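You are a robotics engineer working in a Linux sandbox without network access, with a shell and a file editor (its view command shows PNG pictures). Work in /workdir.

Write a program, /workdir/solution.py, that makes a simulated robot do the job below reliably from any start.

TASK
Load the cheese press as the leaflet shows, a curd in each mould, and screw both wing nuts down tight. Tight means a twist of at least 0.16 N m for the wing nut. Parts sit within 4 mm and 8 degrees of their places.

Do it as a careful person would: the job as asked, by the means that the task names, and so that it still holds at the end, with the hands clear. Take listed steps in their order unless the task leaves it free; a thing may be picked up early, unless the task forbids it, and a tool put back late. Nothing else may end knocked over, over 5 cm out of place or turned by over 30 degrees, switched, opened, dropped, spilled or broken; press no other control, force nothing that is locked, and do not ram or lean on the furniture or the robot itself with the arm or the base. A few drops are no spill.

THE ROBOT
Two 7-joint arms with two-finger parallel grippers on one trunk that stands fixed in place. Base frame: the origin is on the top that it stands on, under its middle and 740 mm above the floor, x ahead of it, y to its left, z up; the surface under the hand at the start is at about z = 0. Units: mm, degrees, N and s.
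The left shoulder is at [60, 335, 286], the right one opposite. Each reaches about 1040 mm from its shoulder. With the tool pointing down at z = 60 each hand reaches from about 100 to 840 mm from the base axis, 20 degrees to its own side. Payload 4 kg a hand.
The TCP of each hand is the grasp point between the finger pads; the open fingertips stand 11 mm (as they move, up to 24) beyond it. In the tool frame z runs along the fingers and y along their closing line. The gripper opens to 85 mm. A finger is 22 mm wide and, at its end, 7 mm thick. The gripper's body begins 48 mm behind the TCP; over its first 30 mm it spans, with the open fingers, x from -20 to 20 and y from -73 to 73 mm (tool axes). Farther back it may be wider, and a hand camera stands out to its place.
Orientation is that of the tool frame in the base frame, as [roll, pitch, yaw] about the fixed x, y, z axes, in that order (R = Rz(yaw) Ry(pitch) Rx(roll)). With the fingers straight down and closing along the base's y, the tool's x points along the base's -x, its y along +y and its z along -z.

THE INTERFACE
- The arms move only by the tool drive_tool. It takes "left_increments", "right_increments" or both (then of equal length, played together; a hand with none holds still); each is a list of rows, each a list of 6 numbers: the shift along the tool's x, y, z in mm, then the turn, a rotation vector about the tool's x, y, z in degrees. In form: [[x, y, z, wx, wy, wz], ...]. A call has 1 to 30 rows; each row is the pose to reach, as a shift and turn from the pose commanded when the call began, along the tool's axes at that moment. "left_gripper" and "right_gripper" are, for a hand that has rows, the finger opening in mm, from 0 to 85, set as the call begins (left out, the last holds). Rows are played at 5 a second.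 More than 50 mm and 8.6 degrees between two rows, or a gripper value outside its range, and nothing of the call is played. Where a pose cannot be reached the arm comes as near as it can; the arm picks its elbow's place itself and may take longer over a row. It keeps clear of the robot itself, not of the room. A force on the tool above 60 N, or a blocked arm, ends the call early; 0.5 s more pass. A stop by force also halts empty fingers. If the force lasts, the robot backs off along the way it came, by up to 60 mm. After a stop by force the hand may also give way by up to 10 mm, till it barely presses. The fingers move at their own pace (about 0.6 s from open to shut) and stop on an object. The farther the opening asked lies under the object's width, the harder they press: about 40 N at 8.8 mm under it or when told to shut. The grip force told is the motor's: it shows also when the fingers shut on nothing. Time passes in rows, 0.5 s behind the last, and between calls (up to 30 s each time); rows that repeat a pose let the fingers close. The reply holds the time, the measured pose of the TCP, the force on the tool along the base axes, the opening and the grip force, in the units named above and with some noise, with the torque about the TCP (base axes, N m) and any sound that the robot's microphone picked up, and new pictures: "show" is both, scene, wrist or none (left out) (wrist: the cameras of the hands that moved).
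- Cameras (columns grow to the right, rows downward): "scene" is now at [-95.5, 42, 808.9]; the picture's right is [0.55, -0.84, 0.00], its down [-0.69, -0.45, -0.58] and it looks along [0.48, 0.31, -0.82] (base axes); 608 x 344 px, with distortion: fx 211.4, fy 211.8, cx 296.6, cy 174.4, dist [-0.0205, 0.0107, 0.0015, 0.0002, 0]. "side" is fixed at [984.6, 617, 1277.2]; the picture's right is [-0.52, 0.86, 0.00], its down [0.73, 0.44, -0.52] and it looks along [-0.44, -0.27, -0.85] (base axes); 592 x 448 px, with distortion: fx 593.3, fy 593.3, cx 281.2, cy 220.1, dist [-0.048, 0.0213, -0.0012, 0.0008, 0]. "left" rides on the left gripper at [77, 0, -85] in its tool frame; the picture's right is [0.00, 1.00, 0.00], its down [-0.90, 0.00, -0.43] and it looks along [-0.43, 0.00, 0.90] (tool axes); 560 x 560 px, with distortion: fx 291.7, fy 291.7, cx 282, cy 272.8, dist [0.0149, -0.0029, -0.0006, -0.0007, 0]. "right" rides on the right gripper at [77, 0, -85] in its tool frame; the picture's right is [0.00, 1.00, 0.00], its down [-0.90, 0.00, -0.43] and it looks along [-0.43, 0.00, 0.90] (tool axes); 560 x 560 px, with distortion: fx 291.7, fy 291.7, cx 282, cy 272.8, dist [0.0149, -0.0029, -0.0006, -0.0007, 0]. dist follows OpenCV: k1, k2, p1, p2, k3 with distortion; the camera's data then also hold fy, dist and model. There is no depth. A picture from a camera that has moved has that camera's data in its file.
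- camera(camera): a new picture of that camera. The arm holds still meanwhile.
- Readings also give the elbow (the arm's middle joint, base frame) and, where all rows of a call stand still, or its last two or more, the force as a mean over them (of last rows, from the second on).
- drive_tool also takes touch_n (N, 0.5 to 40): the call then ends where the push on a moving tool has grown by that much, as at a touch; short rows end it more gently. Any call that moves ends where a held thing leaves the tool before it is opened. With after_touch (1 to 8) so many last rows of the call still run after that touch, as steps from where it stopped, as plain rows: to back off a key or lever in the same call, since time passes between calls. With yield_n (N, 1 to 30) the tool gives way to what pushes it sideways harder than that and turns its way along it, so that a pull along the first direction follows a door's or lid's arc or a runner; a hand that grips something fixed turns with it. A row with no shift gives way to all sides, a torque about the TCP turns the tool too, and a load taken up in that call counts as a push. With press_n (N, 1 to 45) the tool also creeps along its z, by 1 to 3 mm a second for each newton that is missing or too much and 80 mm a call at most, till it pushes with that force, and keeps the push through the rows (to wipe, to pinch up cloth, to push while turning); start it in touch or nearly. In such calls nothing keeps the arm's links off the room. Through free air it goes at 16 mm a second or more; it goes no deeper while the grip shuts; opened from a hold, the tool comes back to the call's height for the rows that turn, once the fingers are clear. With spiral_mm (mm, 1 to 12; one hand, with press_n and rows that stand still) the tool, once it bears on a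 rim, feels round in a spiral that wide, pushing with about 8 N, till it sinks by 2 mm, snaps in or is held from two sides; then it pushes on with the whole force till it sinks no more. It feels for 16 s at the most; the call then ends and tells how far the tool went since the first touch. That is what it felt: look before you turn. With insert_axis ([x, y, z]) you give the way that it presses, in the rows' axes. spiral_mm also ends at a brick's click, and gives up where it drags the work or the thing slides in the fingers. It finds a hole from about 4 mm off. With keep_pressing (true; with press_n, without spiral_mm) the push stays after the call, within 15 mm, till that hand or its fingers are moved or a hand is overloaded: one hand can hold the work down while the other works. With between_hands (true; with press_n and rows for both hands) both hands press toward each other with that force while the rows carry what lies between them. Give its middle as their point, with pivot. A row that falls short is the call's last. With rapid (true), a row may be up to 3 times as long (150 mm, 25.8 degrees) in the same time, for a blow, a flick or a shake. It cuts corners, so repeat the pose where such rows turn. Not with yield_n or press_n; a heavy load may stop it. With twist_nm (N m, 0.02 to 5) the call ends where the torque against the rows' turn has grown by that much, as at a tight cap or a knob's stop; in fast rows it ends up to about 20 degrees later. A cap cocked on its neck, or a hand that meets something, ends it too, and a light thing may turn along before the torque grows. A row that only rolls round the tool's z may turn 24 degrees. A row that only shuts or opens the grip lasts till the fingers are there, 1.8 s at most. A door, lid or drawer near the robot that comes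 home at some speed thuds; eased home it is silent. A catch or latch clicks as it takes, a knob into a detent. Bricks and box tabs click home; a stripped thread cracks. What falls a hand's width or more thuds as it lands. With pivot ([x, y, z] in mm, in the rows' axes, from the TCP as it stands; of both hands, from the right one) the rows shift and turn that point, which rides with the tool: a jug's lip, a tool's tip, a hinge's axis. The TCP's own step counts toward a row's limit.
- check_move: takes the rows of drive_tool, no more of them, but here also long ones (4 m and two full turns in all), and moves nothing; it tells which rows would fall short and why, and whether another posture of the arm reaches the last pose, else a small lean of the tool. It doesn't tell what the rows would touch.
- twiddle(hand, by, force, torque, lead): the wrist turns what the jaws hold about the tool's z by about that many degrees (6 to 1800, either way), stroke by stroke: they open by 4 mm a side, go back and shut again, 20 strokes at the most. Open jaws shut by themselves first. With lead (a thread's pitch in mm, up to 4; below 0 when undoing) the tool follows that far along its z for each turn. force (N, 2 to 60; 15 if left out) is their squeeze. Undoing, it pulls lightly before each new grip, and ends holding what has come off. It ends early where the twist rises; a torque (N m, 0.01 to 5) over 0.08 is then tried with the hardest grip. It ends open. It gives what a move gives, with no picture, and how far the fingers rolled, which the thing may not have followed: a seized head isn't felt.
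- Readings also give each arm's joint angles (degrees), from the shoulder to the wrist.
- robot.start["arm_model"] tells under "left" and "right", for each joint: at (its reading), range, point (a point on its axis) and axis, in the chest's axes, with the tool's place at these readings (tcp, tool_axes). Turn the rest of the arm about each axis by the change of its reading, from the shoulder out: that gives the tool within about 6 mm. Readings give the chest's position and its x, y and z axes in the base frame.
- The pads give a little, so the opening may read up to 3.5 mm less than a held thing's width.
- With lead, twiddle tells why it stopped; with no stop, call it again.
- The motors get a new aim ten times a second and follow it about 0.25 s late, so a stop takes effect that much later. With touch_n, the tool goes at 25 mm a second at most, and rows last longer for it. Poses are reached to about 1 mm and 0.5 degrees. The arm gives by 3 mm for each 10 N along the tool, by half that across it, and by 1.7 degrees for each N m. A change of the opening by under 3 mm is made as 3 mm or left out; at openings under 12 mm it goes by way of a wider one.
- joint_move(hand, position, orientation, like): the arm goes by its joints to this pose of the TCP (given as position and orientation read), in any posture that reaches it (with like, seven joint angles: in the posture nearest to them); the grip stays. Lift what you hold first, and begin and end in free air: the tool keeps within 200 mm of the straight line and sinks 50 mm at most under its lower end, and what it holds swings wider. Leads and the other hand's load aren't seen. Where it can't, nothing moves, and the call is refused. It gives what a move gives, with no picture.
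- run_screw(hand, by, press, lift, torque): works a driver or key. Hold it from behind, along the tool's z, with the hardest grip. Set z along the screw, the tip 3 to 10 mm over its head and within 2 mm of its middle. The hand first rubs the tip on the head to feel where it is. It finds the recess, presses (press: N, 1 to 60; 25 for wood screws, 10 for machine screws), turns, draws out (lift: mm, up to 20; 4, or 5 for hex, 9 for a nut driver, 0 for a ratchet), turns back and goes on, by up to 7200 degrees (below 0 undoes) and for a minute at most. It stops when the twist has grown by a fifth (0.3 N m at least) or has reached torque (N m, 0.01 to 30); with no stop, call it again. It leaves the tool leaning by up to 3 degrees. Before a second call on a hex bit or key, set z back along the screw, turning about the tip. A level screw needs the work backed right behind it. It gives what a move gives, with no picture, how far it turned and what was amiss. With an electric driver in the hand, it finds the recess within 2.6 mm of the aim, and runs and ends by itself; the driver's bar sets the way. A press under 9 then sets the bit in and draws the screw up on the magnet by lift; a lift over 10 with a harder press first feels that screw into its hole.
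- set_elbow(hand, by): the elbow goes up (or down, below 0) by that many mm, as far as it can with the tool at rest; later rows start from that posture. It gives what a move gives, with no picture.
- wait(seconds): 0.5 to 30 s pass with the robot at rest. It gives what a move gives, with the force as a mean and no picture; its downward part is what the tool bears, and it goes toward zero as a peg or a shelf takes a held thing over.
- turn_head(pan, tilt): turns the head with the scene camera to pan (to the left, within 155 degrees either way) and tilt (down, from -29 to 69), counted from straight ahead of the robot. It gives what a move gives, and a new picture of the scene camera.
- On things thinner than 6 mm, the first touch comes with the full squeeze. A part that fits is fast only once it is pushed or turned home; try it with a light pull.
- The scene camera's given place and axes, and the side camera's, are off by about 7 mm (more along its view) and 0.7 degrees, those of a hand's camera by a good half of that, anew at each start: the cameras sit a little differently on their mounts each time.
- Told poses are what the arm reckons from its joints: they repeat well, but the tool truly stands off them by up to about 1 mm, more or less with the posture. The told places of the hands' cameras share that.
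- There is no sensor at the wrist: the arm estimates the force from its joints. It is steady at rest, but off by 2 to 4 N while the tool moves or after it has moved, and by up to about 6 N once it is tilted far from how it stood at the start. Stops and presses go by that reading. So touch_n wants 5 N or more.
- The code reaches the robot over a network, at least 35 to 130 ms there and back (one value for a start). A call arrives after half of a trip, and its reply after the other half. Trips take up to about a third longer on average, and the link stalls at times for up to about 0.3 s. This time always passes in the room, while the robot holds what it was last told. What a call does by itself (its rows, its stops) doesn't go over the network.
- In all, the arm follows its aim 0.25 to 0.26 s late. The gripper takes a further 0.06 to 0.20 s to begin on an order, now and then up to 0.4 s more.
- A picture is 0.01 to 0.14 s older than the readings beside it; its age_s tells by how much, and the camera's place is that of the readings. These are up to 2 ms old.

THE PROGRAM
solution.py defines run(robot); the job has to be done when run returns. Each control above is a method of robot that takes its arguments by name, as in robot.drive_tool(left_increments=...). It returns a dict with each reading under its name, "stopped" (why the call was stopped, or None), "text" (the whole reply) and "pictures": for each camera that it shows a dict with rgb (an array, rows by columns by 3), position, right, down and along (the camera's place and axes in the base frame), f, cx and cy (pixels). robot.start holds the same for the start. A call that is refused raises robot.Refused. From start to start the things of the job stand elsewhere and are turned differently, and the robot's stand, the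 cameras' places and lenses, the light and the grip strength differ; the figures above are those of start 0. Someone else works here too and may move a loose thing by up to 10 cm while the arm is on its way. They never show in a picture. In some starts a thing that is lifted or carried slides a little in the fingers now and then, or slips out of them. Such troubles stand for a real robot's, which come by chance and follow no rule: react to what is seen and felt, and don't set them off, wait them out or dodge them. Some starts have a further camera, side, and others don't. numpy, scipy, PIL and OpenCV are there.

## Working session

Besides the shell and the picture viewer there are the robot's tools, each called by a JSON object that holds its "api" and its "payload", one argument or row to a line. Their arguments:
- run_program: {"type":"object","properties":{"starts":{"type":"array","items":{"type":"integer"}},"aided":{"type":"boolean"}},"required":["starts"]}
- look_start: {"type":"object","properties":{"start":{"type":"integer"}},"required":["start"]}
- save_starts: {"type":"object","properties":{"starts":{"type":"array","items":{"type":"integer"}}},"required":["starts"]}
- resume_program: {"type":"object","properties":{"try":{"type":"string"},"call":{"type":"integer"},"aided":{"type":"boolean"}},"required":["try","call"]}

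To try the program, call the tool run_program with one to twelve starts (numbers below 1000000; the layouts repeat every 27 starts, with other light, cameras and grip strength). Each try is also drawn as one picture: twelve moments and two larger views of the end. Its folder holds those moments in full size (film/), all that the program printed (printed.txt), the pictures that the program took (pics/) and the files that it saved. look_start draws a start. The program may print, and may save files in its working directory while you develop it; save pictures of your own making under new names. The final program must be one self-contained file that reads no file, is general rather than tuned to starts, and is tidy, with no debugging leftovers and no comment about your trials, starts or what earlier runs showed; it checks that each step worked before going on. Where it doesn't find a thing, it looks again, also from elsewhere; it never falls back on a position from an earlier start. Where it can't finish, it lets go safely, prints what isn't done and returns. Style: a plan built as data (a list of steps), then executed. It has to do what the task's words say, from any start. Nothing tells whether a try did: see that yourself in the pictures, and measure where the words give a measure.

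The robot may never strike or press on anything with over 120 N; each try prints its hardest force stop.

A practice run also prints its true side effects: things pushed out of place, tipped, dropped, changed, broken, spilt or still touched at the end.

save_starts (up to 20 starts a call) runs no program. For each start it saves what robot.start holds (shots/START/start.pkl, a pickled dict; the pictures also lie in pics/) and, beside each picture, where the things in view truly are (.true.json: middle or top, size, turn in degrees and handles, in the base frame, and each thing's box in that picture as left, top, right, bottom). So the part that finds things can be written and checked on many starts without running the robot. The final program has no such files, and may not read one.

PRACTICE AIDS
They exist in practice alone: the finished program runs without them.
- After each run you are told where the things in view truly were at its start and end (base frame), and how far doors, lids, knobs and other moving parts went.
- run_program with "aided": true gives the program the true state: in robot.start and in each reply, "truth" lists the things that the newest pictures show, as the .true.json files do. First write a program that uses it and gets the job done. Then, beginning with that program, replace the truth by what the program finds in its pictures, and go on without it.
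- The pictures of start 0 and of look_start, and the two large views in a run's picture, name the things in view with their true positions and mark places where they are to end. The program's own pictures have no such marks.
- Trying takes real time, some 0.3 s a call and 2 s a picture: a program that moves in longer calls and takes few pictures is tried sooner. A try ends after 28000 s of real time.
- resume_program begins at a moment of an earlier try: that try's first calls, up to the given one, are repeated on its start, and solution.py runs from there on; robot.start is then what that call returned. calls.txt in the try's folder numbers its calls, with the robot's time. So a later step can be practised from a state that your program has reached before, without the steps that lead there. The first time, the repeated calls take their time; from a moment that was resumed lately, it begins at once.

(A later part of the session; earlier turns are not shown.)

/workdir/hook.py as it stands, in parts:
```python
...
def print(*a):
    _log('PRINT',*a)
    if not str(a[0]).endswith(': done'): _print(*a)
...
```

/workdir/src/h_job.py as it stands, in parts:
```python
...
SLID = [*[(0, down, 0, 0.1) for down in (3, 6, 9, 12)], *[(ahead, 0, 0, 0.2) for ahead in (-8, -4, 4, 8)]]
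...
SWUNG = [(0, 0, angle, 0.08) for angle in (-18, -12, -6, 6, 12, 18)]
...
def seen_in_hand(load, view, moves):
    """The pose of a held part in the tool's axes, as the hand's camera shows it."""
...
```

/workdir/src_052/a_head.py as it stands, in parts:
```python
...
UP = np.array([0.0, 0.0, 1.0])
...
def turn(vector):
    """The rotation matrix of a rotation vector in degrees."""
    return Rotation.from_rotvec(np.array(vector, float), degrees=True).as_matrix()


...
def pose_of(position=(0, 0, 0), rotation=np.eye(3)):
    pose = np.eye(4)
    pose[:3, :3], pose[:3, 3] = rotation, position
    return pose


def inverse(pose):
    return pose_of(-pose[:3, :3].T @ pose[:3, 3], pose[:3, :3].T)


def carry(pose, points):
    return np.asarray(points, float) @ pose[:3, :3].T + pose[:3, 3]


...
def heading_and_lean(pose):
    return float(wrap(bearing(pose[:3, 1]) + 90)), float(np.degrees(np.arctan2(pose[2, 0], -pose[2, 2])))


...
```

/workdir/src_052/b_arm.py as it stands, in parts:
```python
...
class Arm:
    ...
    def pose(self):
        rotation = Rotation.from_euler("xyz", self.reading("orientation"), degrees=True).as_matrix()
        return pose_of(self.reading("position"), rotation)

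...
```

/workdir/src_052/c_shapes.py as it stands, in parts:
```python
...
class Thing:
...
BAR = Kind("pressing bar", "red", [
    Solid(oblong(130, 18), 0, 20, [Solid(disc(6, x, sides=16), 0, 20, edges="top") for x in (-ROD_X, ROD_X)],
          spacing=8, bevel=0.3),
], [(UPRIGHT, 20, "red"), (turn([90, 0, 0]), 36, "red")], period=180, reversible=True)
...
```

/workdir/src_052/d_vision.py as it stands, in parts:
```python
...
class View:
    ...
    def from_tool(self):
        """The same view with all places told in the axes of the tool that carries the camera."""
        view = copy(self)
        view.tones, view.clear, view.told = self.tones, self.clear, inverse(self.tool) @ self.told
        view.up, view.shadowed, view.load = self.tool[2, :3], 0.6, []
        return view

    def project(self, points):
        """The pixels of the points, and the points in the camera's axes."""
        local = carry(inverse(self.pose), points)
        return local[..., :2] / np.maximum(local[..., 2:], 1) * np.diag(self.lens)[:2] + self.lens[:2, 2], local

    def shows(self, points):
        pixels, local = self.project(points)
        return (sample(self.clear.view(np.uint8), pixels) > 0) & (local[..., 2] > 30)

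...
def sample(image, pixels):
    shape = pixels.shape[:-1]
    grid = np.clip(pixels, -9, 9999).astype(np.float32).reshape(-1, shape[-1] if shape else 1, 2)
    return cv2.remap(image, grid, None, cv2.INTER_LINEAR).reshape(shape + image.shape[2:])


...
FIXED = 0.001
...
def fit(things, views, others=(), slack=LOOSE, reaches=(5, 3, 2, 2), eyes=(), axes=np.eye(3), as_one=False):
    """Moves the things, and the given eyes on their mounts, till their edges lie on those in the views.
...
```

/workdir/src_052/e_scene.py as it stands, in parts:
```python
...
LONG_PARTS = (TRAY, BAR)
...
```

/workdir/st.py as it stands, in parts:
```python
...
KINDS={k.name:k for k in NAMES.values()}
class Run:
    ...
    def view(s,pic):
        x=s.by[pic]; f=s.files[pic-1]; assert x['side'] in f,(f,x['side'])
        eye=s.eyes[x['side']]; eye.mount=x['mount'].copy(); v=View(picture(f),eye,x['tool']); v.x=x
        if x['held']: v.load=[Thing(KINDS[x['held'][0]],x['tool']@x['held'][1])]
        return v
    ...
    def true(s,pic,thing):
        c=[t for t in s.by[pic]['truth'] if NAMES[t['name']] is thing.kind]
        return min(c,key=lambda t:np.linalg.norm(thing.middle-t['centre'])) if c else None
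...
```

```bash
cd /workdir && cat src/d_vision.py; grep -n "BAR = " -B2 -A8 src/c_shapes.py; sed -n 1,135p src/c_shapes.py
```

```text
# ---------------------------------------------------------------- seeing

# Colours are told against the table's: ranges of log brightness, of log(red / green) and of log(blue / green).
COLOURS = {
    "table": [(-0.3, 0.15), (-0.012, 0.012), (-0.012, 0.012)],
    "white": [(0.38, 9.0), (-0.06, 0.03), (-0.13, 0.03)],
    "cream": [(0.0, 9.0), (-0.04, 0.05), (-0.22, -0.07)],
    "blue": [(-1.2, 0.5), (-1.0, -0.25), (0.22, 1.0)],
    "brass": [(-1.3, 0.7), (0.03, 0.45), (-2.0, -0.42)],
    "red": [(-0.8, 0.0), (0.22, 0.4), (-0.27, -0.1)],
    "wood": [(-0.05, 0.35), (0.08, 0.18), (-0.3, -0.17)],
    "slate": [(-0.8, -0.4), (-0.1, -0.045), (0.06, 0.13)],
}
COLOUR_FADE = (0.18, 0.04, 0.05)

# What grows from the background into a thing: weights for brightness, red, blue and fine texture.
TONES = {"white": (1.7, 0, 0, 0), "steel": (3.0, 0, 0, 0), "coil": (2.0, 0, 0, 0.9), "blue": (0, -1.3, 1.3, 0),
         "brass": (0, 0, -1.8, 0), "red": (0, 3.6, 0, 0), "wood": (0, 2.0, -3.3, 0), "slate": (-2.4, 0, 0, 0),
         "bare": (1.0, -1.5, 2.0, 0)}


def blur(image, sigma):
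    return cv2.GaussianBlur(image, (0, 0), sigma)


class Eye:
    """What is learnt about one camera: how it sits on its mount, and the colour it gives the table."""

    def __init__(self, shift, twist, blind=False):
        self.mount, self.slack = np.eye(4), np.repeat([float(shift), twist], 3)
        self.tints, self.exposures, self.blind = np.zeros((80, 80)), [], blind

    def note(self, logs):
        self.exposures.append(np.median(logs[:len(logs) // 2, :, 0]))
        logs = logs[self.lit(logs) & (logs[..., 0] < max(5.3, self.exposure() + 0.15))]
        self.tints += np.histogram2d(logs[:, 1], logs[:, 2], 80, [(-0.16, 0.16)] * 2)[0]

    def exposure(self):
        return np.median(self.exposures)

    def lit(self, logs):
        return logs[..., 0] > min(4.4, self.exposure() - 0.4)

    def tint(self):
        return (np.array(np.unravel_index(blur(self.tints, 1).argmax(), self.tints.shape)) + 0.5) * 0.004 - 0.16


class View:
    """A picture without distortion, and the camera that took it."""

    def __init__(self, picture, eye, tool=None):
        self.lens = np.array([[picture["f"], 0, picture["cx"]], [0, picture.get("fy", picture["f"]), picture["cy"]], [0, 0, 1]])
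        distortion = np.array(picture.get("dist", np.zeros(5)), float)
        self.rgb = cv2.undistort(np.ascontiguousarray(picture["rgb"]), self.lens, distortion)
        u, _, v = np.linalg.svd(np.array([picture["right"], picture["down"], picture["along"]], float).T)
        self.told, self.eye, self.tool, self.on_hand = pose_of(picture["position"], u @ v), eye, tool, tool is not None
        self.up, self.shadowed, self.load, self.zoom = UP, 0.1, [], float(np.clip(380 / self.told[2, 3], 1, 2.5))
        eye.note(blur(self.logs(), 2)[::3, ::3])

    def logs(self):
        logs = np.log(blur(self.rgb.astype(np.float32), 0.6) + 4)
        return np.stack([logs.mean(-1), logs[..., 0] - logs[..., 1], logs[..., 2] - logs[..., 1]], -1)

    @property
    def pose(self):
        return self.told @ self.eye.mount

    @cached_property
    def tones(self):
        """Log brightness, redness and blueness against the table's, and fine texture."""
        tint, colours = self.eye.tint(), self.logs()
        logs = blur(colours, 2)[::3, ::3].reshape(-1, 3)
        table = logs[(np.abs(logs[:, 1:] - tint) < 0.008).all(1) & self.eye.lit(logs), 0]
        colours -= np.array([np.percentile(table, 55) if len(table) > 600 else self.eye.exposure(), *tint], np.float32)
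        return np.dstack([colours, np.clip(3 * blur(self.ridges(colours), 1.5 * self.zoom), 0, 1)])

    def ridges(self, colours):
        """How much each pixel lies on a thin, bright, grey line."""
        brightness = blur(colours[..., 0], 0.4 * self.zoom)
        probe = cv2.getStructuringElement(cv2.MORPH_ELLIPSE, (2 * int(3 * self.zoom) + 1,) * 2)
        lines = brightness - cv2.morphologyEx(brightness, cv2.MORPH_OPEN, probe)
        return np.clip(lines / 0.15 - 0.15, 0, 1) * np.clip(2 - np.abs(colours[..., 2]) / 0.1, 0, 1)

    @cached_property
    def clear(self):
        """Where the picture shows the room and not the gripper or its own border."""
        covered = np.zeros(self.rgb.shape[:2], np.uint8)
        if self.on_hand:
            dark = ((self.tones[..., 0] < -0.8) & (np.abs(self.tones[..., 1:3]) < 0.16).all(-1)).astype(np.uint8)
            dark[:int(0.55 * len(dark))] = 0
            labels = cv2.connectedComponents(cv2.morphologyEx(dark, cv2.MORPH_OPEN, np.ones((3, 3))))[1]
            covered = np.isin(labels, np.setdiff1d(labels[-12], 0)).astype(np.uint8)
            covered = cv2.morphologyEx(covered, cv2.MORPH_CLOSE, np.ones((17, 17)))
        covered[(self.rgb.max(-1) == 0) | self.eye.blind] = 1
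        covered[[0, -1]] = covered[:, [0, -1]] = 1
        return cv2.dilate(covered, np.ones((7, 7))) == 0

    def paint(self, name):
        """How much each pixel looks like this paint, from 0 to 1."""
        if name not in COLOURS:
            return self.ridges(self.tones) if name == "ridge" else self.tones[..., 3]
        outside = [np.maximum(low - tone, tone - high) / fade
                   for tone, (low, high), fade in zip(cv2.split(self.tones), COLOURS[name], COLOUR_FADE)]
        return np.clip(1 - np.max(outside, axis=0), 0, 1)

    def from_tool(self):
        """The same view with all places told in the axes of the tool that carries the camera."""
        view = copy(self)
        view.tones, view.clear, view.told = self.tones, self.clear, inverse(self.tool) @ self.told
        view.up, view.shadowed, view.load = self.tool[2, :3], 0.6, []
        return view

    def project(self, points):
        """The pixels of the points, and the points in the camera's axes."""
        local = carry(inverse(self.pose), points)
        return local[..., :2] / np.maximum(local[..., 2:], 1) * np.diag(self.lens)[:2] + self.lens[:2, 2], local

    def shows(self, points):
        pixels, local = self.project(points)
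        return (sample(self.clear.view(np.uint8), pixels) > 0) & (local[..., 2] > 30)

    def worth(self, hiders):
        """How much each pixel tells about what lies on the table, from 0 to 255."""
        columns, rows = np.meshgrid(*[np.arange(n, dtype=np.float32) for n in self.clear.shape[::-1]])
        x, y = (columns - self.lens[0, 2]) / self.lens[0, 0], (rows - self.lens[1, 2]) / self.lens[1, 1]
        up = self.pose[2, :3]
        steepness = -(x * up[0] + y * up[1] + up[2]) / np.sqrt(x * x + y * y + 1)
        worth = (255 * np.clip(2 * steepness - 0.8, 0, 1) * self.clear).astype(np.uint8)
        for thing in hiders:
            for solid in thing.kind.solids:
                shares = np.linspace(0, 1, 12)[:, None, None]
                low, high = np.split(carry(thing.pose, solid.corners), 2)
                pixels, local = self.project(np.concatenate([*(low + shares * (high - low)),
                                                             *(low + shares * (np.roll(low, 1, axis=0) - low)),
                                                             *(high + shares * (np.roll(high, 1, axis=0) - high))]))
                if (local[:, 2] > 20).sum() > 2:
                    cv2.fillConvexPoly(worth, cv2.convexHull(pixels[local[:, 2] > 20].astype(np.int32)), 0)
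        return worth


def sample(image, pixels):
    shape = pixels.shape[:-1]
    grid = np.clip(pixels, -9, 9999).astype(np.float32).reshape(-1, shape[-1] if shape else 1, 2)
    return cv2.remap(image, grid, None, cv2.INTER_LINEAR).reshape(shape + image.shape[2:])


class Chart:
    """Several views, laid over each other as seen from straight above."""

    def __init__(self, views, low, high, hiders=(), cell=2.0):
        self.views, self.low, self.cell, self.layers = views, np.array(low, float), cell, {}
        self.size = tuple(int(n) for n in (np.array(high) - self.low) / cell)
        self.worths, self.painted = [view.worth(hiders) for view in views], {}

    def layer(self, paint, height):
        """How much the views agree on the paint at this height."""
        if (paint, height) not in self.layers:
            total = np.zeros(self.size[::-1] + (2,), np.float32)
            plane = np.array([[self.cell, 0, self.low[0]], [0, self.cell, self.low[1]], [0, 0, height], [0, 0, 1]])
            if paint not in self.painted:
                self.painted = {paint: [np.dstack([(view.paint(paint) * worth + 0.5).astype(np.uint8), worth])
                                        for view, worth in zip(self.views, self.worths)]}
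            for view, image in zip(self.views, self.painted[paint]):
                total += cv2.warpPerspective(image, view.lens @ inverse(view.pose)[:3] @ plane, self.size,
                                             flags=cv2.INTER_LINEAR | cv2.WARP_INVERSE_MAP)
            self.layers[paint, height] = total[..., 0] / (total[..., 1] + 75)
        return self.layers[paint, height]

    def cells(self):
        return self.low + self.cell * np.stack(np.meshgrid(*map(np.arange, self.size)), -1)

    def at(self, layer, points):
        return sample(layer, (np.asarray(points)[..., :2] - self.low) / self.cell)

    def vacant(self, things):
        """The cells that none of these things stands on."""
        taken = np.zeros(self.size[::-1], np.uint8)
        for thing in things:
            cv2.fillConvexPoly(taken, cv2.convexHull(((thing.corners[:, :2] - self.low) / self.cell).astype(np.int32)), 1)
        return taken == 0

    def table(self):
        """The cells within the table's outline."""
        seen = cv2.morphologyEx((self.layer("table", 0) > 0.5).astype(np.uint8), cv2.MORPH_OPEN, np.ones((5, 5)))
        if not seen.any():
            return np.ones_like(seen, bool)
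        _, labels, stats, _ = cv2.connectedComponentsWithStats(seen)
        outline = cv2.convexHull(cv2.findNonZero((labels == 1 + stats[1:, cv2.CC_STAT_AREA].argmax()).astype(np.uint8)))
        return cv2.fillConvexPoly(np.zeros_like(seen), outline, 1) > 0

    def inside_table(self):
        """How far each cell lies inside the table's outline."""
        table = self.table().astype(np.uint8)
        return self.cell * (cv2.distanceTransform(table, cv2.DIST_L2, 5) - cv2.distanceTransform(1 - table, cv2.DIST_L2, 5))

    def stencil(self, kind, pose, paint):
        """Positive where the thing shows its paint from above, negative around and in its holes."""
        fine = self.cell / 4
        half = 4 * int((kind.radius + 14) / self.cell)
        body = np.zeros((2 * half + 4, 2 * half + 4), np.uint8)

        def fill(solid, value):
            corners = carry(pose, solid.corners)[:, :2] / fine + half + 1.5
            cv2.fillConvexPoly(body, cv2.convexHull(np.round(corners * 8).astype(np.int32)), value, shift=3)

        for solid in kind.solids:
            fill(solid, 1)
        around = cv2.distanceTransform(1 - body, cv2.DIST_L2, 3) * fine
        if pose[2, 2] > 0.9:
            for hole in (hole for solid in kind.solids for hole in solid.holes):
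                fill(hole, 0)
        gap = cv2.distanceTransform(1 - body, cv2.DIST_L2, 3) * fine
        blank = (gap > 1.5) & (np.maximum(around, gap) < (5 if paint == "ridge" else 12))
        stencil = (body / body.sum() - blank / blank.sum()).astype(np.float32)
        return 16 * cv2.resize(stencil, None, fx=0.25, fy=0.25, interpolation=cv2.INTER_AREA)

    def guesses(self, kind, rest, support, count, where=None):
        """The likeliest places for a thing that lies in this way."""
        rotation, height, paint = rest
        layer = self.layer(paint, height + support)
        level_axis = abs(rotation[2, 2]) < 0.9
        span = 360 if level_axis else kind.period
        yaws = np.arange(0, span, min(15, (80 if paint == "ridge" else 160) * self.cell / kind.radius)) if span else [0.0]
        best, best_yaw = np.full(layer.shape, -1, np.float32), np.zeros(layer.shape, np.float32)
        for yaw in yaws:
            score = cv2.filter2D(layer, -1, self.stencil(kind, kind.resting(rotation, 0, 0, yaw), paint),
                                 borderType=cv2.BORDER_CONSTANT)
            best_yaw[score > best] = yaw
            best = np.maximum(best, score)
        found = []
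        if where is not None:
            best[~where] = -1
        for _ in range(count):
            _, score, _, (column, row) = cv2.minMaxLoc(best)
            if score > 0.1:
                x, y = self.low + self.cell * np.array([column, row])
                found.append(Thing(kind, kind.resting(rotation, x, y, best_yaw[row, column], support), look=score))
            cv2.circle(best, (column, row), int(min(kind.radius, 40) / self.cell), -1, -1)
        return found


def trace(thing, view, others, reach):
    """Looks for the thing's edges near where they should be. For each visible sample it returns the point,
    how its pixel moves across the edge per mm, the offset found in pixels, the edge's strength and its trust."""
    origin, rotation = view.pose[:3, 3], thing.pose[:3, :3]
    points, first, second = np.moveaxis(thing.kind.edges @ rotation.T, 1, 0)
    points = points + thing.pose[:3, 3]
    sight = unit(origin - points)
    facing = [(normal * sight).sum(1) for normal in (first, second)]
    outline = (facing[0] > 0) != (facing[1] > 0)
    shading = (first - second) @ view.up
    crease = (np.minimum(*facing) > 0) & (np.abs(shading) > 0.5) & (np.abs((first * second).sum(1)) < 0.5)
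    keep = np.flatnonzero((outline | crease) & view.shows(points))
    for other in [thing, *view.load, *others]:
        if len(keep):
            keep = keep[~other.hides(origin, points[keep])]
    if len(keep) < 6:
        return None
    points, first, second, outline, shading = (a[keep] for a in (points, first, second, outline, shading))
    inward = np.where(outline[:, None], -first - second, np.where(shading[:, None] > 0, -second, -first))
    across = unit(np.cross(np.cross(first, second), sight[keep]))
    across *= np.sign((across * inward).sum(1))[:, None]
    pixels, local = view.project(points)
    normal = across @ view.pose[:3, :2]
    rate = across * (view.lens[0, 0] / local[:, 2] / np.linalg.norm(normal, axis=1))[:, None]
    offsets = np.arange(-reach - 1.5, reach + 1.6, 0.5)
    profiles = sample(view.tones, pixels[:, None] + unit(normal)[:, None] * offsets[:, None])
    profiles[..., 0] = np.exp(profiles[..., 0])
    tone = np.where(outline[:, None], thing.kind.edge_tones[keep], TONES["steel"])
    profiles = (profiles * tone[:, None]).sum(-1)
    slopes, offsets = profiles[:, 4:] - profiles[:, :-4], offsets[2:-2]
    before, middle, after = slopes[:, :-2], slopes[:, 1:-1], slopes[:, 2:]
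    peaks = np.where((middle >= before) & (middle > after), np.clip(middle, 0, 0.6), 0)
    best = np.arange(len(keep)), (peaks * np.exp(-0.5 * (offsets[1:-1] / reach) ** 2)).argmax(1)
    bend = np.maximum(2 * middle[best] - before[best] - after[best], 1e-6)
    offset = offsets[1:-1][best[1]] + np.clip(0.25 * (after[best] - before[best]) / bend, -0.25, 0.25)
    underneath = np.minimum(first @ view.up, second @ view.up) < -0.8
    return points, rate, offset, np.clip((peaks[best] - 0.04) / 0.2, 0, 1), np.where(underneath, view.shadowed, 1)


FIXED = 0.001
LOOSE = (30, 30, 6, 15, 15, 30)


def on_level(shift=30.0, twist=30.0):
    """The slack of a thing that stays flat on its support."""
    return shift, shift, FIXED, FIXED, FIXED, twist


def fit(things, views, others=(), slack=LOOSE, reaches=(5, 3, 2, 2), eyes=(), axes=np.eye(3), as_one=False):
    """Moves the things, and the given eyes on their mounts, till their edges lie on those in the views.
    slack tells how far a thing may shift along and turn about the axes. Sets each thing's score."""
    leaders = {thing: things[0] if as_one else thing for thing in things}
    blocks = {item: slice(6 * i, 6 * i + 6) for i, item in enumerate([*dict.fromkeys(leaders.values()), *eyes])}
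    both = np.kron(np.eye(2), axes)
    stiffness = np.kron(np.eye(len(blocks)), both @ np.diag(np.array(slack, float) ** -2) @ both.T)
    moved = np.zeros(6 * len(blocks))
    for eye in eyes:
        stiffness[blocks[eye], blocks[eye]] = np.diag(eye.slack ** -2)
        moved[blocks[eye]] = np.r_[eye.mount[:3, 3], Rotation.from_matrix(eye.mount[:3, :3]).as_rotvec(degrees=True)]
    for reach in reaches:
        matrix, vector = stiffness.copy(), -stiffness @ moved
        pivots = {thing: leader.middle for thing, leader in leaders.items()}
        for thing, leader in leaders.items():
            hiders, agreed, thing.sight = [t for t in [*things, *others] if t is not thing], 0.0, 0.0
            for view in views:
                traced = trace(thing, view, hiders, reach)
                if traced is None:
                    continue
                points, rate, offset, strength, trust = traced
                rows = np.zeros((len(points), len(moved)))
                rows[:, blocks[leader]] = np.c_[rate, np.radians(np.cross(points - pivots[thing], rate))]
                if view.eye in blocks:
                    lever = np.radians(np.cross(points - view.pose[:3, 3], rate))
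                    rows[:, blocks[view.eye]] = -np.c_[rate @ view.pose[:3, :3], lever @ view.pose[:3, :3]]
                weight = strength * trust / (1 + (offset / (0.3 * reach)) ** 2) * min(1, 40 / trust.sum()) * 2
                matrix += rows.T @ (rows * weight[:, None])
                vector += rows.T @ (offset * weight)
                agreed += (strength * trust * np.clip(2.5 - 1.25 * np.abs(offset), 0, 1)).sum()
                thing.sight += trust.sum()
            thing.score = agreed / (thing.sight + 8)
        step = np.linalg.solve(matrix, vector)
        moved += step
        for thing, leader in leaders.items():
            thing.pose = nudged(thing.pose, pivots[thing], step[blocks[leader]])
        for eye in eyes:
            eye.mount = eye.mount @ pose_of(step[blocks[eye]][:3], turn(step[blocks[eye]][3:]))


202-FOLLOWER = Kind("follower", "blue", [Solid(disc(25), 0, 12), Solid(disc(11.8), 12, 44)],
203-                [(UPRIGHT, 12, "blue"), (turn([0, 112.4, 0]), 20, "blue"), (UPSIDE_DOWN, 40, "blue")], count=2)
204:BAR = Kind("pressing bar", "red", [
205-    Solid(oblong(130, 18), 0, 20, [Solid(disc(6, x, sides=16), 0, 20, edges="top") for x in (-ROD_X, ROD_X)],
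206-          spacing=8, bevel=0.3),
207-], [(UPRIGHT, 20, "red"), (turn([90, 0, 0]), 36, "red")], period=180, reversible=True)
208-SPRING = Kind("spring", "coil", [tube(9, 6.7, 0, 38.7)], [(UPRIGHT, 38.7, "ridge"), (ON_SIDE, 9, "busy")],
209-              count=2, reversible=True)
210-WASHER = Kind("washer", "white", [tube(14, 5.2, 0, 8)], [(UPRIGHT, 8, "white"), (ON_SIDE, 14, "white")], count=2, reversible=True)
211-NUT = Kind("wing nut", "brass", [
212-    Solid(disc(9.5, sides=24), 0, 12.5),
# ---------------------------------------------------------------- the shapes of things

def disc(radius, x=0.0, y=0.0, sides=36):
    return level(np.arange(sides) * 360 / sides)[:, :2] * radius / np.cos(np.pi / sides) + [x, y]


def oblong(half_x, half_y, x=0.0, y=0.0, corner=0.0):
    signs = np.array([[1, -1], [1, 1], [-1, 1], [-1, -1]])
    if corner:
        arcs = level(np.linspace(-90, 0, 4) + np.arange(0, 360, 90)[:, None])[..., :2]
        return (signs[:, None] * [half_x - corner, half_y - corner] + corner * arcs).reshape(-1, 2) + [x, y]
    return signs * [half_x, half_y] + np.array([x, y])


class Solid:
    """A convex prism, perhaps with holes. Its edges are sampled as a point and the normals of the two faces."""

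    def __init__(self, outline, low, high, holes=(), edges="all", place=np.eye(4), spacing=6.0, bevel=0.0, bulge=0.0,
                 paint=None):
        a = np.c_[outline, np.zeros(len(outline))]
        b = np.roll(a, -1, axis=0)
        sides = unit(np.cross(b - a, UP))
        self.corners = carry(place, np.r_[a + low * UP, a + high * UP])
        self.normals = np.r_[sides, [UP, -UP]] @ place[:3, :3].T
        self.offsets = (self.corners @ self.normals.T).max(0)
        self.middle = (self.corners.min(0) + self.corners.max(0)) / 2
        self.radius = np.linalg.norm(self.corners - self.middle, axis=1).max()
        self.holes, self.skin, self.paint = holes, 0.4 + bevel + bulge, paint
        lines = [(p + high * UP, q + high * UP, UP, n) for p, q, n in zip(a, b, sides)] if edges != "none" else []
        if edges == "all":
            lines += [(p + low * UP, q + low * UP, -UP, n) for p, q, n in zip(a, b, sides)]
            lines += [(p + low * UP, p + high * UP, m, n) for p, m, n in zip(a, np.roll(sides, 1, axis=0), sides)]
        samples = []
        for p, q, m, n in lines:
            count = int(np.ceil(np.linalg.norm(q - p) / spacing))
            inset = (bevel * (m + n) + bulge * n) * (m @ n < 0.5)
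            samples += [(p + (q - p) * (i + 0.5) / count - inset, m, n) for i in range(count)]
        self.edges = np.reshape(samples, (-1, 3, 3)) @ place[:3, :3].T
        self.edges[:, 0] += place[:3, 3]
        for hole in holes:
            rims = hole.edges[np.abs(hole.edges[:, 1] @ place[:3, 2]) > 0.9]
            self.edges = np.r_[self.edges, rims * np.array([1, 1, -1])[:, None]]

    def distance(self, points):
        distance = (points @ self.normals.T - self.offsets).max(-1)
        for hole in self.holes:
            distance = np.maximum(distance, -hole.bore_distance(points))
        return distance

    def bore(self):
        """The faces of a hole, which is open at its top."""
        return np.delete(self.normals, -2, axis=0), np.delete(self.offsets, -2)

    def bore_distance(self, points):
        normals, offsets = self.bore()
        return (points @ normals.T - offsets).max(-1)

    def hides(self, origin, points):
        def passage(normals, offsets):
            rate = (points - origin) @ normals.T
            share = (offsets - normals @ origin) / np.where(rate == 0, 1e-9, rate)
            return np.where(rate < 0, share, 0).max(1), np.minimum(np.where(rate >= 0, share, 1).min(1), 1)

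        enter, leave = passage(self.normals, self.offsets - self.skin)
        hidden = enter < leave
        for hole in self.holes:
            normals, offsets = hole.bore()
            first, last = passage(normals, offsets + 0.4)
            hidden &= (first > enter) | (last < leave)
        return hidden


def tube(outer, inner, low, high, floor=None, edges="all", x=0.0):
    bore = Solid(disc(inner, x), low if floor is None else floor, high, edges=edges if floor is None else "top")
    return Solid(disc(outer, x), low, high, [bore], edges)


UPRIGHT, ON_SIDE, UPSIDE_DOWN = np.eye(3), turn([0, 90, 0]), turn([0, 180, 0])


@dataclass(eq=False)
class Kind:
    """A kind of thing, in its own axes, with the origin in the middle of its underside."""
    name: str
    paint: str
    solids: list
    rests: list             # ways to lie: a rotation, the height of what is seen best, and the paint there
    period: float = 0.0     # the turn about its own z after which it looks the same; 0 if it is round
    count: int = 1
    reversible: bool = False

    @cached_property
    def corners(self):
        return np.concatenate([solid.corners for solid in self.solids])

    @cached_property
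    def middle(self):
        return (self.corners.min(0) + self.corners.max(0)) / 2

    @cached_property
    def radius(self):
        return np.linalg.norm(self.corners - self.middle, axis=1).max()

    @cached_property
    def tilts(self):
        """The angles from upright at which it can rest."""
        tilts = [np.degrees(np.arccos(rotation[2, 2])) for rotation, _, _ in self.rests]
        return [0.0, *tilts, 180.0 * self.reversible]

    @cached_property
    def exposed(self):
        points = np.concatenate([solid.edges[:, 0] for solid in self.solids])
        return sum(solid.distance(points) < 0.2 for solid in self.solids) < 2

    @cached_property
    def edges(self):
        return np.concatenate([solid.edges for solid in self.solids])[self.exposed]

    @cached_property
    def feelers(self):
        """Points on its edges and all over its underside, too close together for a rod to pass between them."""
        spans = zip(self.corners.min(0)[:2], self.corners.max(0)[:2])
        underside = [(x, y, 0) for x, y in product(*(np.linspace(a, b, int((b - a) / 14) + 2)[1:-1] for a, b in spans))]
        return np.r_[self.edges[::max(1, len(self.edges) // 90), 0], self.corners[::max(1, len(self.corners) // 24)], underside]

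    @cached_property
    def edge_tones(self):
        return np.array([TONES[solid.paint or self.paint] for solid in self.solids for _ in solid.edges])[self.exposed]

    def resting(self, rotation, x, y, yaw, support=0.0):
        rotation = turn(yaw * UP) @ rotation
        middle = rotation @ self.middle
        return pose_of([x - middle[0], y - middle[1], support - (self.corners @ rotation[2]).min()], rotation)
```

```bash
cd /workdir && cat dev.py; echo ----; cat t2020.py; echo ----; cat hook.py; echo ----; cat drop3.py; echo ----; cat par.sh; ls runs | wc -l; ls runs/*/states.pkl | wc -l; df -h . | tail -1; nproc
```

```text
import glob,json,sys,time,types,numpy as np,cv2
np.set_printoptions(suppress=True,precision=2,linewidth=200)
src=''.join(open(f).read() for f in sorted(glob.glob('/workdir/src/*.py')))
open('/tmp/sol_dev.py','w').write(src); sys.path.insert(0,'/tmp')
from sol_dev import *
import sol_dev as S
from cam import hcat,vcat
NAMES={'cheese follower':FOLLOWER,'cheese mould':MOULD,'cheese press base':BASE,'coil spring':SPRING,'fresh curd':CURD,'leaflet':LEAFLET,'pressing bar':BAR,'thick washer':WASHER,'whey tray':TRAY,'wing nut':NUT,'slate board':SLATE,'peg board':PEG_BOARD}
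def picture(f):
    d=json.load(open(f.replace('.png','.json'))); d['rgb']=cv2.imread(f)[...,::-1]; return d
def new_eyes(): return {'left':Eye(3,.4),'right':Eye(3,.4),'scene':Eye(7,.7)}
def load(run,eyes=None,first=1,last=10**6):
    eyes=eyes or new_eyes(); V=[]
    for f in sorted(glob.glob(f'{run}/pics/*.png'),key=lambda f:int(f.split('/')[-1].split('_')[0])):
        n,c=f.split('/')[-1][:-4].split('_')
        if first<=int(n)<=last and c in eyes:
            v=View(picture(f),eyes[c],np.eye(4) if c!='scene' else None); v.file=f; v.cam=c; v.n=int(n); V.append(v)
    return eyes,V
def truth(run):
    out=[]
    for t in json.load(open(run+'/survey.json'))['truth']:
        k=NAMES[t['name']]; R=turn([90,0,0]) if k is NUT else ON_SIDE if t['tilt']==90 else UPRIGHT
        th=Thing(k,k.resting(R,*t['centre'][:2],t['yaw'],t['foot_top_z'][0])); th.t=t; out.append(th)
    return out
def draw(view,things,scale=1,col=(0,255,0),reach=None):
    im=cv2.resize(view.rgb[...,::-1].copy(),None,fx=scale,fy=scale,interpolation=cv2.INTER_CUBIC)
    for t in things:
        tr=trace(t,view,[o for o in things if o is not t],reach or 2)
        if tr is None: continue
        for (u,v),o,s in zip(view.project(tr[0])[0],tr[2],tr[3]):
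            c=col if (s>.5 and abs(o)<1.2) else (0,0,255)
            cv2.circle(im,(int(((u+.5)*scale-.5)*8),int(((v+.5)*scale-.5)*8)),4 if scale>1 else 1,c,-1,shift=3)
    return im
def crop(view,things,thing,size=250,half=None):
    uv,l=view.project(thing.middle); h=half or max(20,int(thing.kind.radius*1.3*view.lens[0,0]/l[2])); s=size/(2*h)
    return cv2.getRectSubPix(draw(view,things,s),(size,size),tuple(map(float,(uv+.5)*s-.5)))
----
from dev import *
import pickle,os
run='runs/050_start2020'
eyes,V=load(run,last=61)
sc=Scene([np.array([60,335,286.]),np.array([60,-335,286.])])
sc.take_stock(V,eyes.values())
print(len(sc.things),[k.name for k in sc.missing()])
base=sc.of(BASE)[0]; sc.placed['base']=base
tray=sc.of(TRAY)[0]; tray.pose=pose_of([247,-103,35],base.pose[:3,:3]); sc.placed['tray']=tray
m=sc.of(MOULD); m[0].pose=pose_of([252,-141,39]); m[1].pose=pose_of([242,-64,39]); sc.placed['first mould'],sc.placed['second mould']=m
curd=min(sc.of(CURD),key=lambda t:np.linalg.norm(t.middle-[580,136,27]))
job=Job.__new__(Job); job.scene=sc; job.planner=Planner(sc,[])
def views(*ns): return [load(run,eyes,n,n)[1][0] for n in ns]
if __name__=='__main__':
  for ns in [(191,),(232,),(232,235,242),(245,248),(326,328),(365,),(372,),(380,),(365,372),(365,372,380),(380,389)]:
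    W=views(*ns); o=[]
    for step in PLAN[3:5]:
        s=job.seated(step,curd,W); o.append(f'{s.score:.2f}/{s.sight:.0f} {s.middle}')
    print(ns,*o)
  for ns in [(245,248,251),(365,372,380)]:
    W=views(*ns); f=sc.search(CURD,W,np.array([252,-141,70.]),160,curd); print(ns,f and (f.score,f.look,f.middle,f.tilt))
----

import pickle, sys, time, traceback
np.set_printoptions(suppress=True, precision=1, linewidth=220)
_N={'cheese follower':FOLLOWER,'cheese mould':MOULD,'cheese press base':BASE,'coil spring':SPRING,'fresh curd':CURD,'leaflet':LEAFLET,'pressing bar':BAR,'thick washer':WASHER,'whey tray':TRAY,'wing nut':NUT,'slate board':SLATE,'peg board':PEG_BOARD}
class _D: trail=[]; calls=0; pics=0; truth=[]; states=[]; job=None; f=None; t=0
def _log(*a):
    if _D.f is None: _D.f=open('log.txt','w')
    _D.f.write(f'[{_D.calls} p{_D.pics} {_D.t:.0f}s] '+' '.join(f'{x:.2f}' if isinstance(x,float) else str(x) for x in a)+'\n'); _D.f.flush()
_print=print
def print(*a):
    _log('PRINT',*a)
    if not str(a[0]).endswith(': done'): _print(*a)
_call=Link.call
def _c(self,name,**k):
    r=_call(self,name,**k); _D.calls+=1; _D.t=r.get('time',_D.t)
    if r.get('pictures'): _D.pics+=1; _D.truth=r.get('truth',[])
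    if r.get('stopped'): _log('  stop',r['stopped'][:70],'z',[r[s+'_position'][2] for s in('left','right')])
    if name=='check_move' and 'fall short' in r['text']: _log('  check',r['text'][:300])
    _D.trail.append({'name':name,'args':{a:b for a,b in k.items() if 'incre' not in a},**{a:b for a,b in r.items() if a not in('pictures','truth','text')},**({'text':r['text']} if name=='set_elbow' else {})})
    for key in r:
        if 'sound' in key or 'heard' in key: _log('  sound',r[key])
    return r
Link.call=_c
def _err(th):
    c=[t for t in _D.truth if _N[t['name']] is th.kind]
    if not c: return ''
    t=min(c,key=lambda t:np.linalg.norm(th.middle-t['centre']))
    m=th.middle if th.kind is not BASE else np.r_[th.middle[:2],t['centre'][2]]
    return f"err {m-t['centre']} ttilt {t['tilt']}"+(f" dyaw {(bearing(th.pose[:3,0])-t['yaw']+45)%90-45:.1f}" if th.kind.period else '')
_look=Bench.look
def _l(self):
    v=_look(self); sc=self.scene; names={id(t):n for n,t in sc.placed.items()}; fr=sys._getframe(1); st=[]
    while fr: st.append(fr.f_code.co_name); fr=fr.f_back
    _D.states.append(dict(call=_D.calls,pic=_D.pics,by=[s for s in st if s[0] not in'_<'][:3],side=self.working.side,tool=v.tool,mount=v.eye.mount.copy(),tints=None,
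        things=[(t.kind.name,t.pose.copy(),names.get(id(t))) for t in sc.things],held=self.grasp and (self.grasp.part.kind.name,self.grasp.held.copy()),truth=_D.truth,step=getattr(_D,'step',None)))
    pickle.dump(_D.states,open('states.pkl','wb')) if _D.pics%25==0 else 0
    return v
Bench.look=_l
def _wrap(cls,name,before=None,after=None):
    f=getattr(cls,name)
    def _g(self,*a,**k):
        b=before(self,*a,**k) if before else None
        r=f(self,*a,**k)
        if after: after(self,r,b,*a,**k)
        return r
    setattr(cls,name,_g)
def _adv(s,step): _D.step=step.name; _log('=====',step)
_wrap(Job,'fit_part',_adv); _wrap(Job,'tighten',_adv,lambda s,r,b,step:_log(' tight',r,s.scene.placed[step.name].pose[:3,3]))
_wrap(Bench,'survey',None,lambda s,r,b:_log('survey',len(s.scene.things),[k.name for k in s.scene.missing()],[e.mount[:3,3] for e in s.eyes.values()]))
_wrap(Planner,'choose',None,lambda s,r,b,*a:r and _log('plan',r.grasp.arm.side,r.grasp.part.middle,'tilt',round(r.grasp.part.tilt),'hl',np.array(heading_and_lean(r.grasp.pose)),'final' if r.final else r.goal[:3,3],'hl',np.array(heading_and_lean(r.goal)),float(r.cost)))
_wrap(Scene,'refine',lambda s,t,*a:t.middle,lambda s,r,b,t,v,*a:_D.states and _D.states[-1]['by'][0]=='approach' and len(a)>0 and _log(' refine',t.kind.name,float(t.score),t.middle-b,'tilt',float(t.tilt),_err(t)))
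_wrap(Hands,'pick',None,lambda s,r,b,*a:_log(' picked w',s.working.width,'F',s.working.reading('grasp_force'),'strain',float(s.working.strain())))
_fit=fit
def fit(things,*a,**k):
    _fit(things,*a,**k); _D.scores=[*getattr(_D,'scores',[])[-14:],[t.score for t in things]]
_sih=seen_in_hand
def seen_in_hand(load,view,m):
    p=_sih(load,view,m); sc=[x[0] for x in _D.scores[-len(m)-1:]]
    _log(' hold',float(sc[0]),*[float(max([0]+[c for c,h in zip(sc[1:],m) if h[i]])) for i in (1,0,2)],'d',carry(p,load.kind.middle)-load.middle,'rot',Rotation.from_matrix(p[:3,:3]@load.pose[:3,:3].T).as_rotvec(degrees=True),_err(Thing(load.kind,view.tool@p))); return p
_wrap(Scene,'fit_press',lambda s,v,u:u.middle,lambda s,r,b,v,u:_log(' press',r,*[f'{max(x):.2f}/{sum(x):.2f}' for x in _D.scores[-2-(r and u.kind is not BASE):]],u.kind.name,'d',(u.middle-b)[:2],_err(u)))
_wrap(Hands,'lower',None,lambda s,r,b,*a,**k:(abs(r)>.01 or k) and _log(' lower',k,float(r),'F',s.working.reading('ft_force')))
_wrap(Hands,'offer',None,lambda s,r,b,*a,**k:r or _log(' OFFER failed'))
_wrap(Job,'seated',None,lambda s,r,b,step,p,v:_log(' seated',len(v),float(r.score),r.pose[:3,3]-s.planner.seat(step)[:3,3],_err(r)))
_rock=rock
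def rock(t,*a):
    r=_rock(t,*a)
    if sys._getframe(1).f_code.co_name=='in_place': _log(' askew',float(r.score),r.middle-t.middle,float(r.tilt))
    return r
_wrap(Hands,'start_thread',None,lambda s,r,b,*a:_log(' thread',r,s.working.pose[:3,3],s.working.reading('ft_force')))
_wrap(Arm,'roll',None,lambda s,r,b,by,*a,**k:(by>0 or by==-10) and _log(' roll',float(by),'Tz',s.reading('wrist_torque')[2],'w',s.width,'q7',s.reading('joint angles')[6],s.reading('ft_force')))
_wrap(Arm,'play',None,lambda s,r,b,p,*a,**k:k.get('rest')==3 and sys._getframe(2).f_code.co_name=='start_thread' and _log('  rest',s.pose[:3,3],s.reading('ft_force')))
_wrap(Scene,'search',None,lambda s,r,b,kind,v,around,radius,*a:_log(' search',kind.name,len(v),radius,r and (r.middle,round(r.tilt),round(r.score,2),round(r.look,2),_err(r))))
_co=Job.carry_out
def _co2(s):
    try: _co(s)
    except Trouble: raise
    except Exception: _log(traceback.format_exc()); _print(traceback.format_exc()[-600:]); raise
Job.carry_out=_co2
_run=run
def run(robot):
    t0=time.process_time()
    try: _run(robot)
    except Exception: _log(traceback.format_exc()); _print(traceback.format_exc()[-600:])
    finally:
        pickle.dump(_D.states,open('states.pkl','wb')); pickle.dump(_D.trail,open('trail.pkl','wb')); _log('END cpu',time.process_time()-t0)
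----

del PLAN[7:]
_hit=set(); _rng=np.random.default_rng()
_aim=Hands.take_aim
def _ta(self,step,goal,moves):
    goal=_aim(self,step,goal,moves)
    if step.kind in (CURD,FOLLOWER) and step.name not in _hit:
        _hit.add(step.name); u=_rng.uniform()
        if step.kind is CURD and u<.7:
            d=_rng.uniform(3.2,5)*level(_rng.uniform(0,360)); _log(' INJECT offset',d); return shifted(goal,d)
        if step.kind is CURD or u<.4:
            _log(' INJECT drop'); self.working.move(shifted(goal,step.over*UP)); self.working.grip(self.grasp.hold.width+14); raise Dropped('injected')
    return goal
Hands.take_aim=_ta
----
#!/bin/bash
# par.sh script runs...: two processes
s=$1; shift; n=$(( ($#+1)/2 )); A=("$@")
OMP_NUM_THREADS=1 OPENBLAS_NUM_THREADS=1 python $s "${A[@]:0:$n}" >/tmp/o1 2>&1 & OMP_NUM_THREADS=1 OPENBLAS_NUM_THREADS=1 python $s "${A[@]:$n}" >/tmp/o2 2>&1; wait; cat /tmp/o1 /tmp/o2
234
158
/dev/vda        252G   11G   71G  13% /
2
```

```bash
cd /workdir && cat > lw.py <<'E'
from st import *
def along(load,view,aheads):
    close=view.from_tool(); out=[]
    for a in aheads:
        seen=replace(load,pose=load.pose@pose_of([a,0,0]))
        fit([seen],[close],(),(3 if a else FIXED,.3,.3,FIXED,FIXED,FIXED),(8,5,3,2),axes=load.pose[:3,:3])
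        out.append((seen.score,(inverse(load.pose)@seen.pose)[0,3],seen.sight))
    return np.array(out)
A=[0,*range(16,100,6),*range(-16,-100,-6)]
if __name__=='__main__':
  for r in sys.argv[1:]:
    try: R=Run(r)
    except Exception as e: continue
    for x in R.S:
        if x['by'][0]=='take_aim' and x['held'] and KINDS[x['held'][0]] in LONG_PARTS:
            try: v=R.view(x['pic'])
            except Exception: continue
            load=Thing(KINDS[x['held'][0]],x['held'][1])
            load.pose=seen_in_hand(load,v,SLID+(SWUNG if load.kind is BAR else []))
            o=along(load,v,A); b=1+o[1:,0].argmax()
            w=Thing(load.kind,v.tool@load.pose); t=R.true(x['pic'],w)
            e=(np.array(t['centre'])-w.middle)@w.pose[:3,:3] if t else np.full(3,np.nan)
            print(r.split('/')[-1],x['pic'],load.kind.name[-4:].strip(),f'lean {heading_and_lean(v.tool)[1]:.0f} s0 {o[0,0]:.2f} best {o[b,0]:.2f} gain {o[b,0]-o[0,0]:.2f} at {o[b,1]:.0f} true {e[0]:.1f} {e[2]:.1f}')
E
time ./par.sh lw.py $(ls -d runs/0[345]*/states.pkl | xargs -n1 dirname) > /tmp/lw.txt; wc -l /tmp/lw.txt; for k in bar tray; do grep " $k " /tmp/lw.txt | wc -l; grep " $k " /tmp/lw.txt | sort -k11 -n -r | head -12; done
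```

```text
274 /tmp/lw.txt
94
045_start146 50 bar lean 24 s0 0.68 best 0.82 gain 0.13 at -22 true 0.2 -0.4
044_start142 54 bar lean 24 s0 0.73 best 0.84 gain 0.11 at 22 true 0.1 -0.0
040_start123 75 bar lean 24 s0 0.73 best 0.83 gain 0.09 at -34 true -0.2 -0.1
039_start115 54 bar lean 24 s0 0.68 best 0.78 gain 0.09 at 22 true 1.4 -0.4
037_start83 58 bar lean 12 s0 0.71 best 0.80 gain 0.09 at -16 true -0.2 -0.3
044_start136 64 bar lean 24 s0 0.76 best 0.83 gain 0.08 at -40 true -1.1 -0.1
041_start133 134 bar lean 12 s0 0.69 best 0.77 gain 0.08 at -16 true 0.9 -0.5
039_start110 50 bar lean 12 s0 0.76 best 0.85 gain 0.08 at -16 true 1.6 -2.2
033_start88 54 bar lean 24 s0 0.76 best 0.85 gain 0.08 at 23 true 0.5 -0.2
033_start85 51 bar lean 24 s0 0.76 best 0.84 gain 0.08 at 40 true -0.3 0.4
040_start109 77 bar lean 24 s0 0.78 best 0.85 gain 0.07 at -40 true -0.3 -1.1
038_start101 47 bar lean -0 s0 0.78 best 0.84 gain 0.07 at -16 true 0.3 -1.0
180
041_start128 21 tray lean 12 s0 0.40 best 0.56 gain 0.16 at 51 true 39.5 5.5
039_start113 21 tray lean -0 s0 0.55 best 0.71 gain 0.16 at -32 true 0.5 -0.4
033_start90 27 tray lean -0 s0 0.58 best 0.71 gain 0.13 at 30 true 0.2 -0.9
041_start128 22 tray lean 11 s0 0.40 best 0.52 gain 0.12 at 59 true 38.8 10.1
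033_start81 40 tray lean -0 s0 0.60 best 0.73 gain 0.12 at -44 true -0.5 -0.4
044_start139 27 tray lean -2 s0 0.57 best 0.68 gain 0.11 at 15 true -0.1 -0.3
033_start81 51 tray lean -1 s0 0.59 best 0.70 gain 0.11 at -45 true -0.7 -1.2
044_start136 29 tray lean 0 s0 0.60 best 0.70 gain 0.10 at -32 true -0.6 -0.1
033_start90 28 tray lean -0 s0 0.62 best 0.72 gain 0.10 at 26 true 0.0 -0.5
039_start113 20 tray lean -1 s0 0.58 best 0.67 gain 0.09 at -23 true 0.4 -0.6
033_start81 58 tray lean -0 s0 0.57 best 0.66 gain 0.09 at -38 true -0.2 -1.2
051_start163 23 tray lean 0 s0 0.68 best 0.76 gain 0.08 at 26 true -0.5 -1.4
real	0m33.285s
user	0m55.274s
sys	0m3.101s
```

```bash
cd /workdir && cat > lw2.py <<'E'
from st import *
X=np.arange(-140,141,1.)
def strip(w,v):
    Y=np.arange(-20,20.1,.5); XX=np.arange(-140,141,.5)
    P=carry(w.pose,np.stack([*np.meshgrid(XX,Y),np.full((len(Y),len(XX)),20.)],-1))
    im=sample(v.rgb,v.project(P)[0])[...,::-1].copy(); im[~v.shows(P),1]=160
    return cv2.resize(im,None,fx=.75,fy=.5,interpolation=cv2.INTER_AREA)
out=[]
for r in sorted(glob.glob('runs/0[2345]*/states.pkl')):
    r=r[:-11]
    try: R=Run(r)
    except Exception as e: continue
    for x in R.S:
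        if x['by'][0]=='take_aim' and x['held'] and KINDS[x['held'][0]] is BAR:
            try: v=R.view(x['pic'])
            except Exception: continue
            load=Thing(BAR,x['held'][1]); load.pose=seen_in_hand(load,v,SLID+SWUNG)
            w=Thing(BAR,v.tool@load.pose); t=R.true(x['pic'],w)
            if w.pose[:3,0]@v.tool[:3,0]<0: w.pose=w.pose@pose_of(rotation=turn(180*UP))
            e=(np.array(t['centre'])-w.middle)@w.pose[:3,:3] if t else np.full(3,np.nan)
            P=carry(w.pose,np.stack([*np.meshgrid(X,np.arange(-16,17,1.)),np.full((33,len(X)),20.)],-1))
            out.append(dict(name=f"{r.split('/')[-1]}:{x['pic']}",e=e,im=strip(w,v),T=sample(v.tones,v.project(P)[0]),S=v.shows(P),lean=heading_and_lean(v.tool)[1]))
pickle.dump(out,open('/tmp/strips.pkl','wb'))
ims=[o['im'] for o in out][:84]
while len(ims)%3: ims.append(ims[0]*0)
cv2.imwrite('/tmp/m.png',np.vstack([np.hstack(ims[i:i+3]) for i in range(0,len(ims),3)])); print(len(out))
print(np.nanpercentile([abs(o['e'][0]) for o in out],[50,90,99,100]))
E
time python lw2.py
```

```text
120
[0.48 1.23 3.08 3.33]
real	0m35.925s
user	0m33.710s
sys	0m3.732s
```

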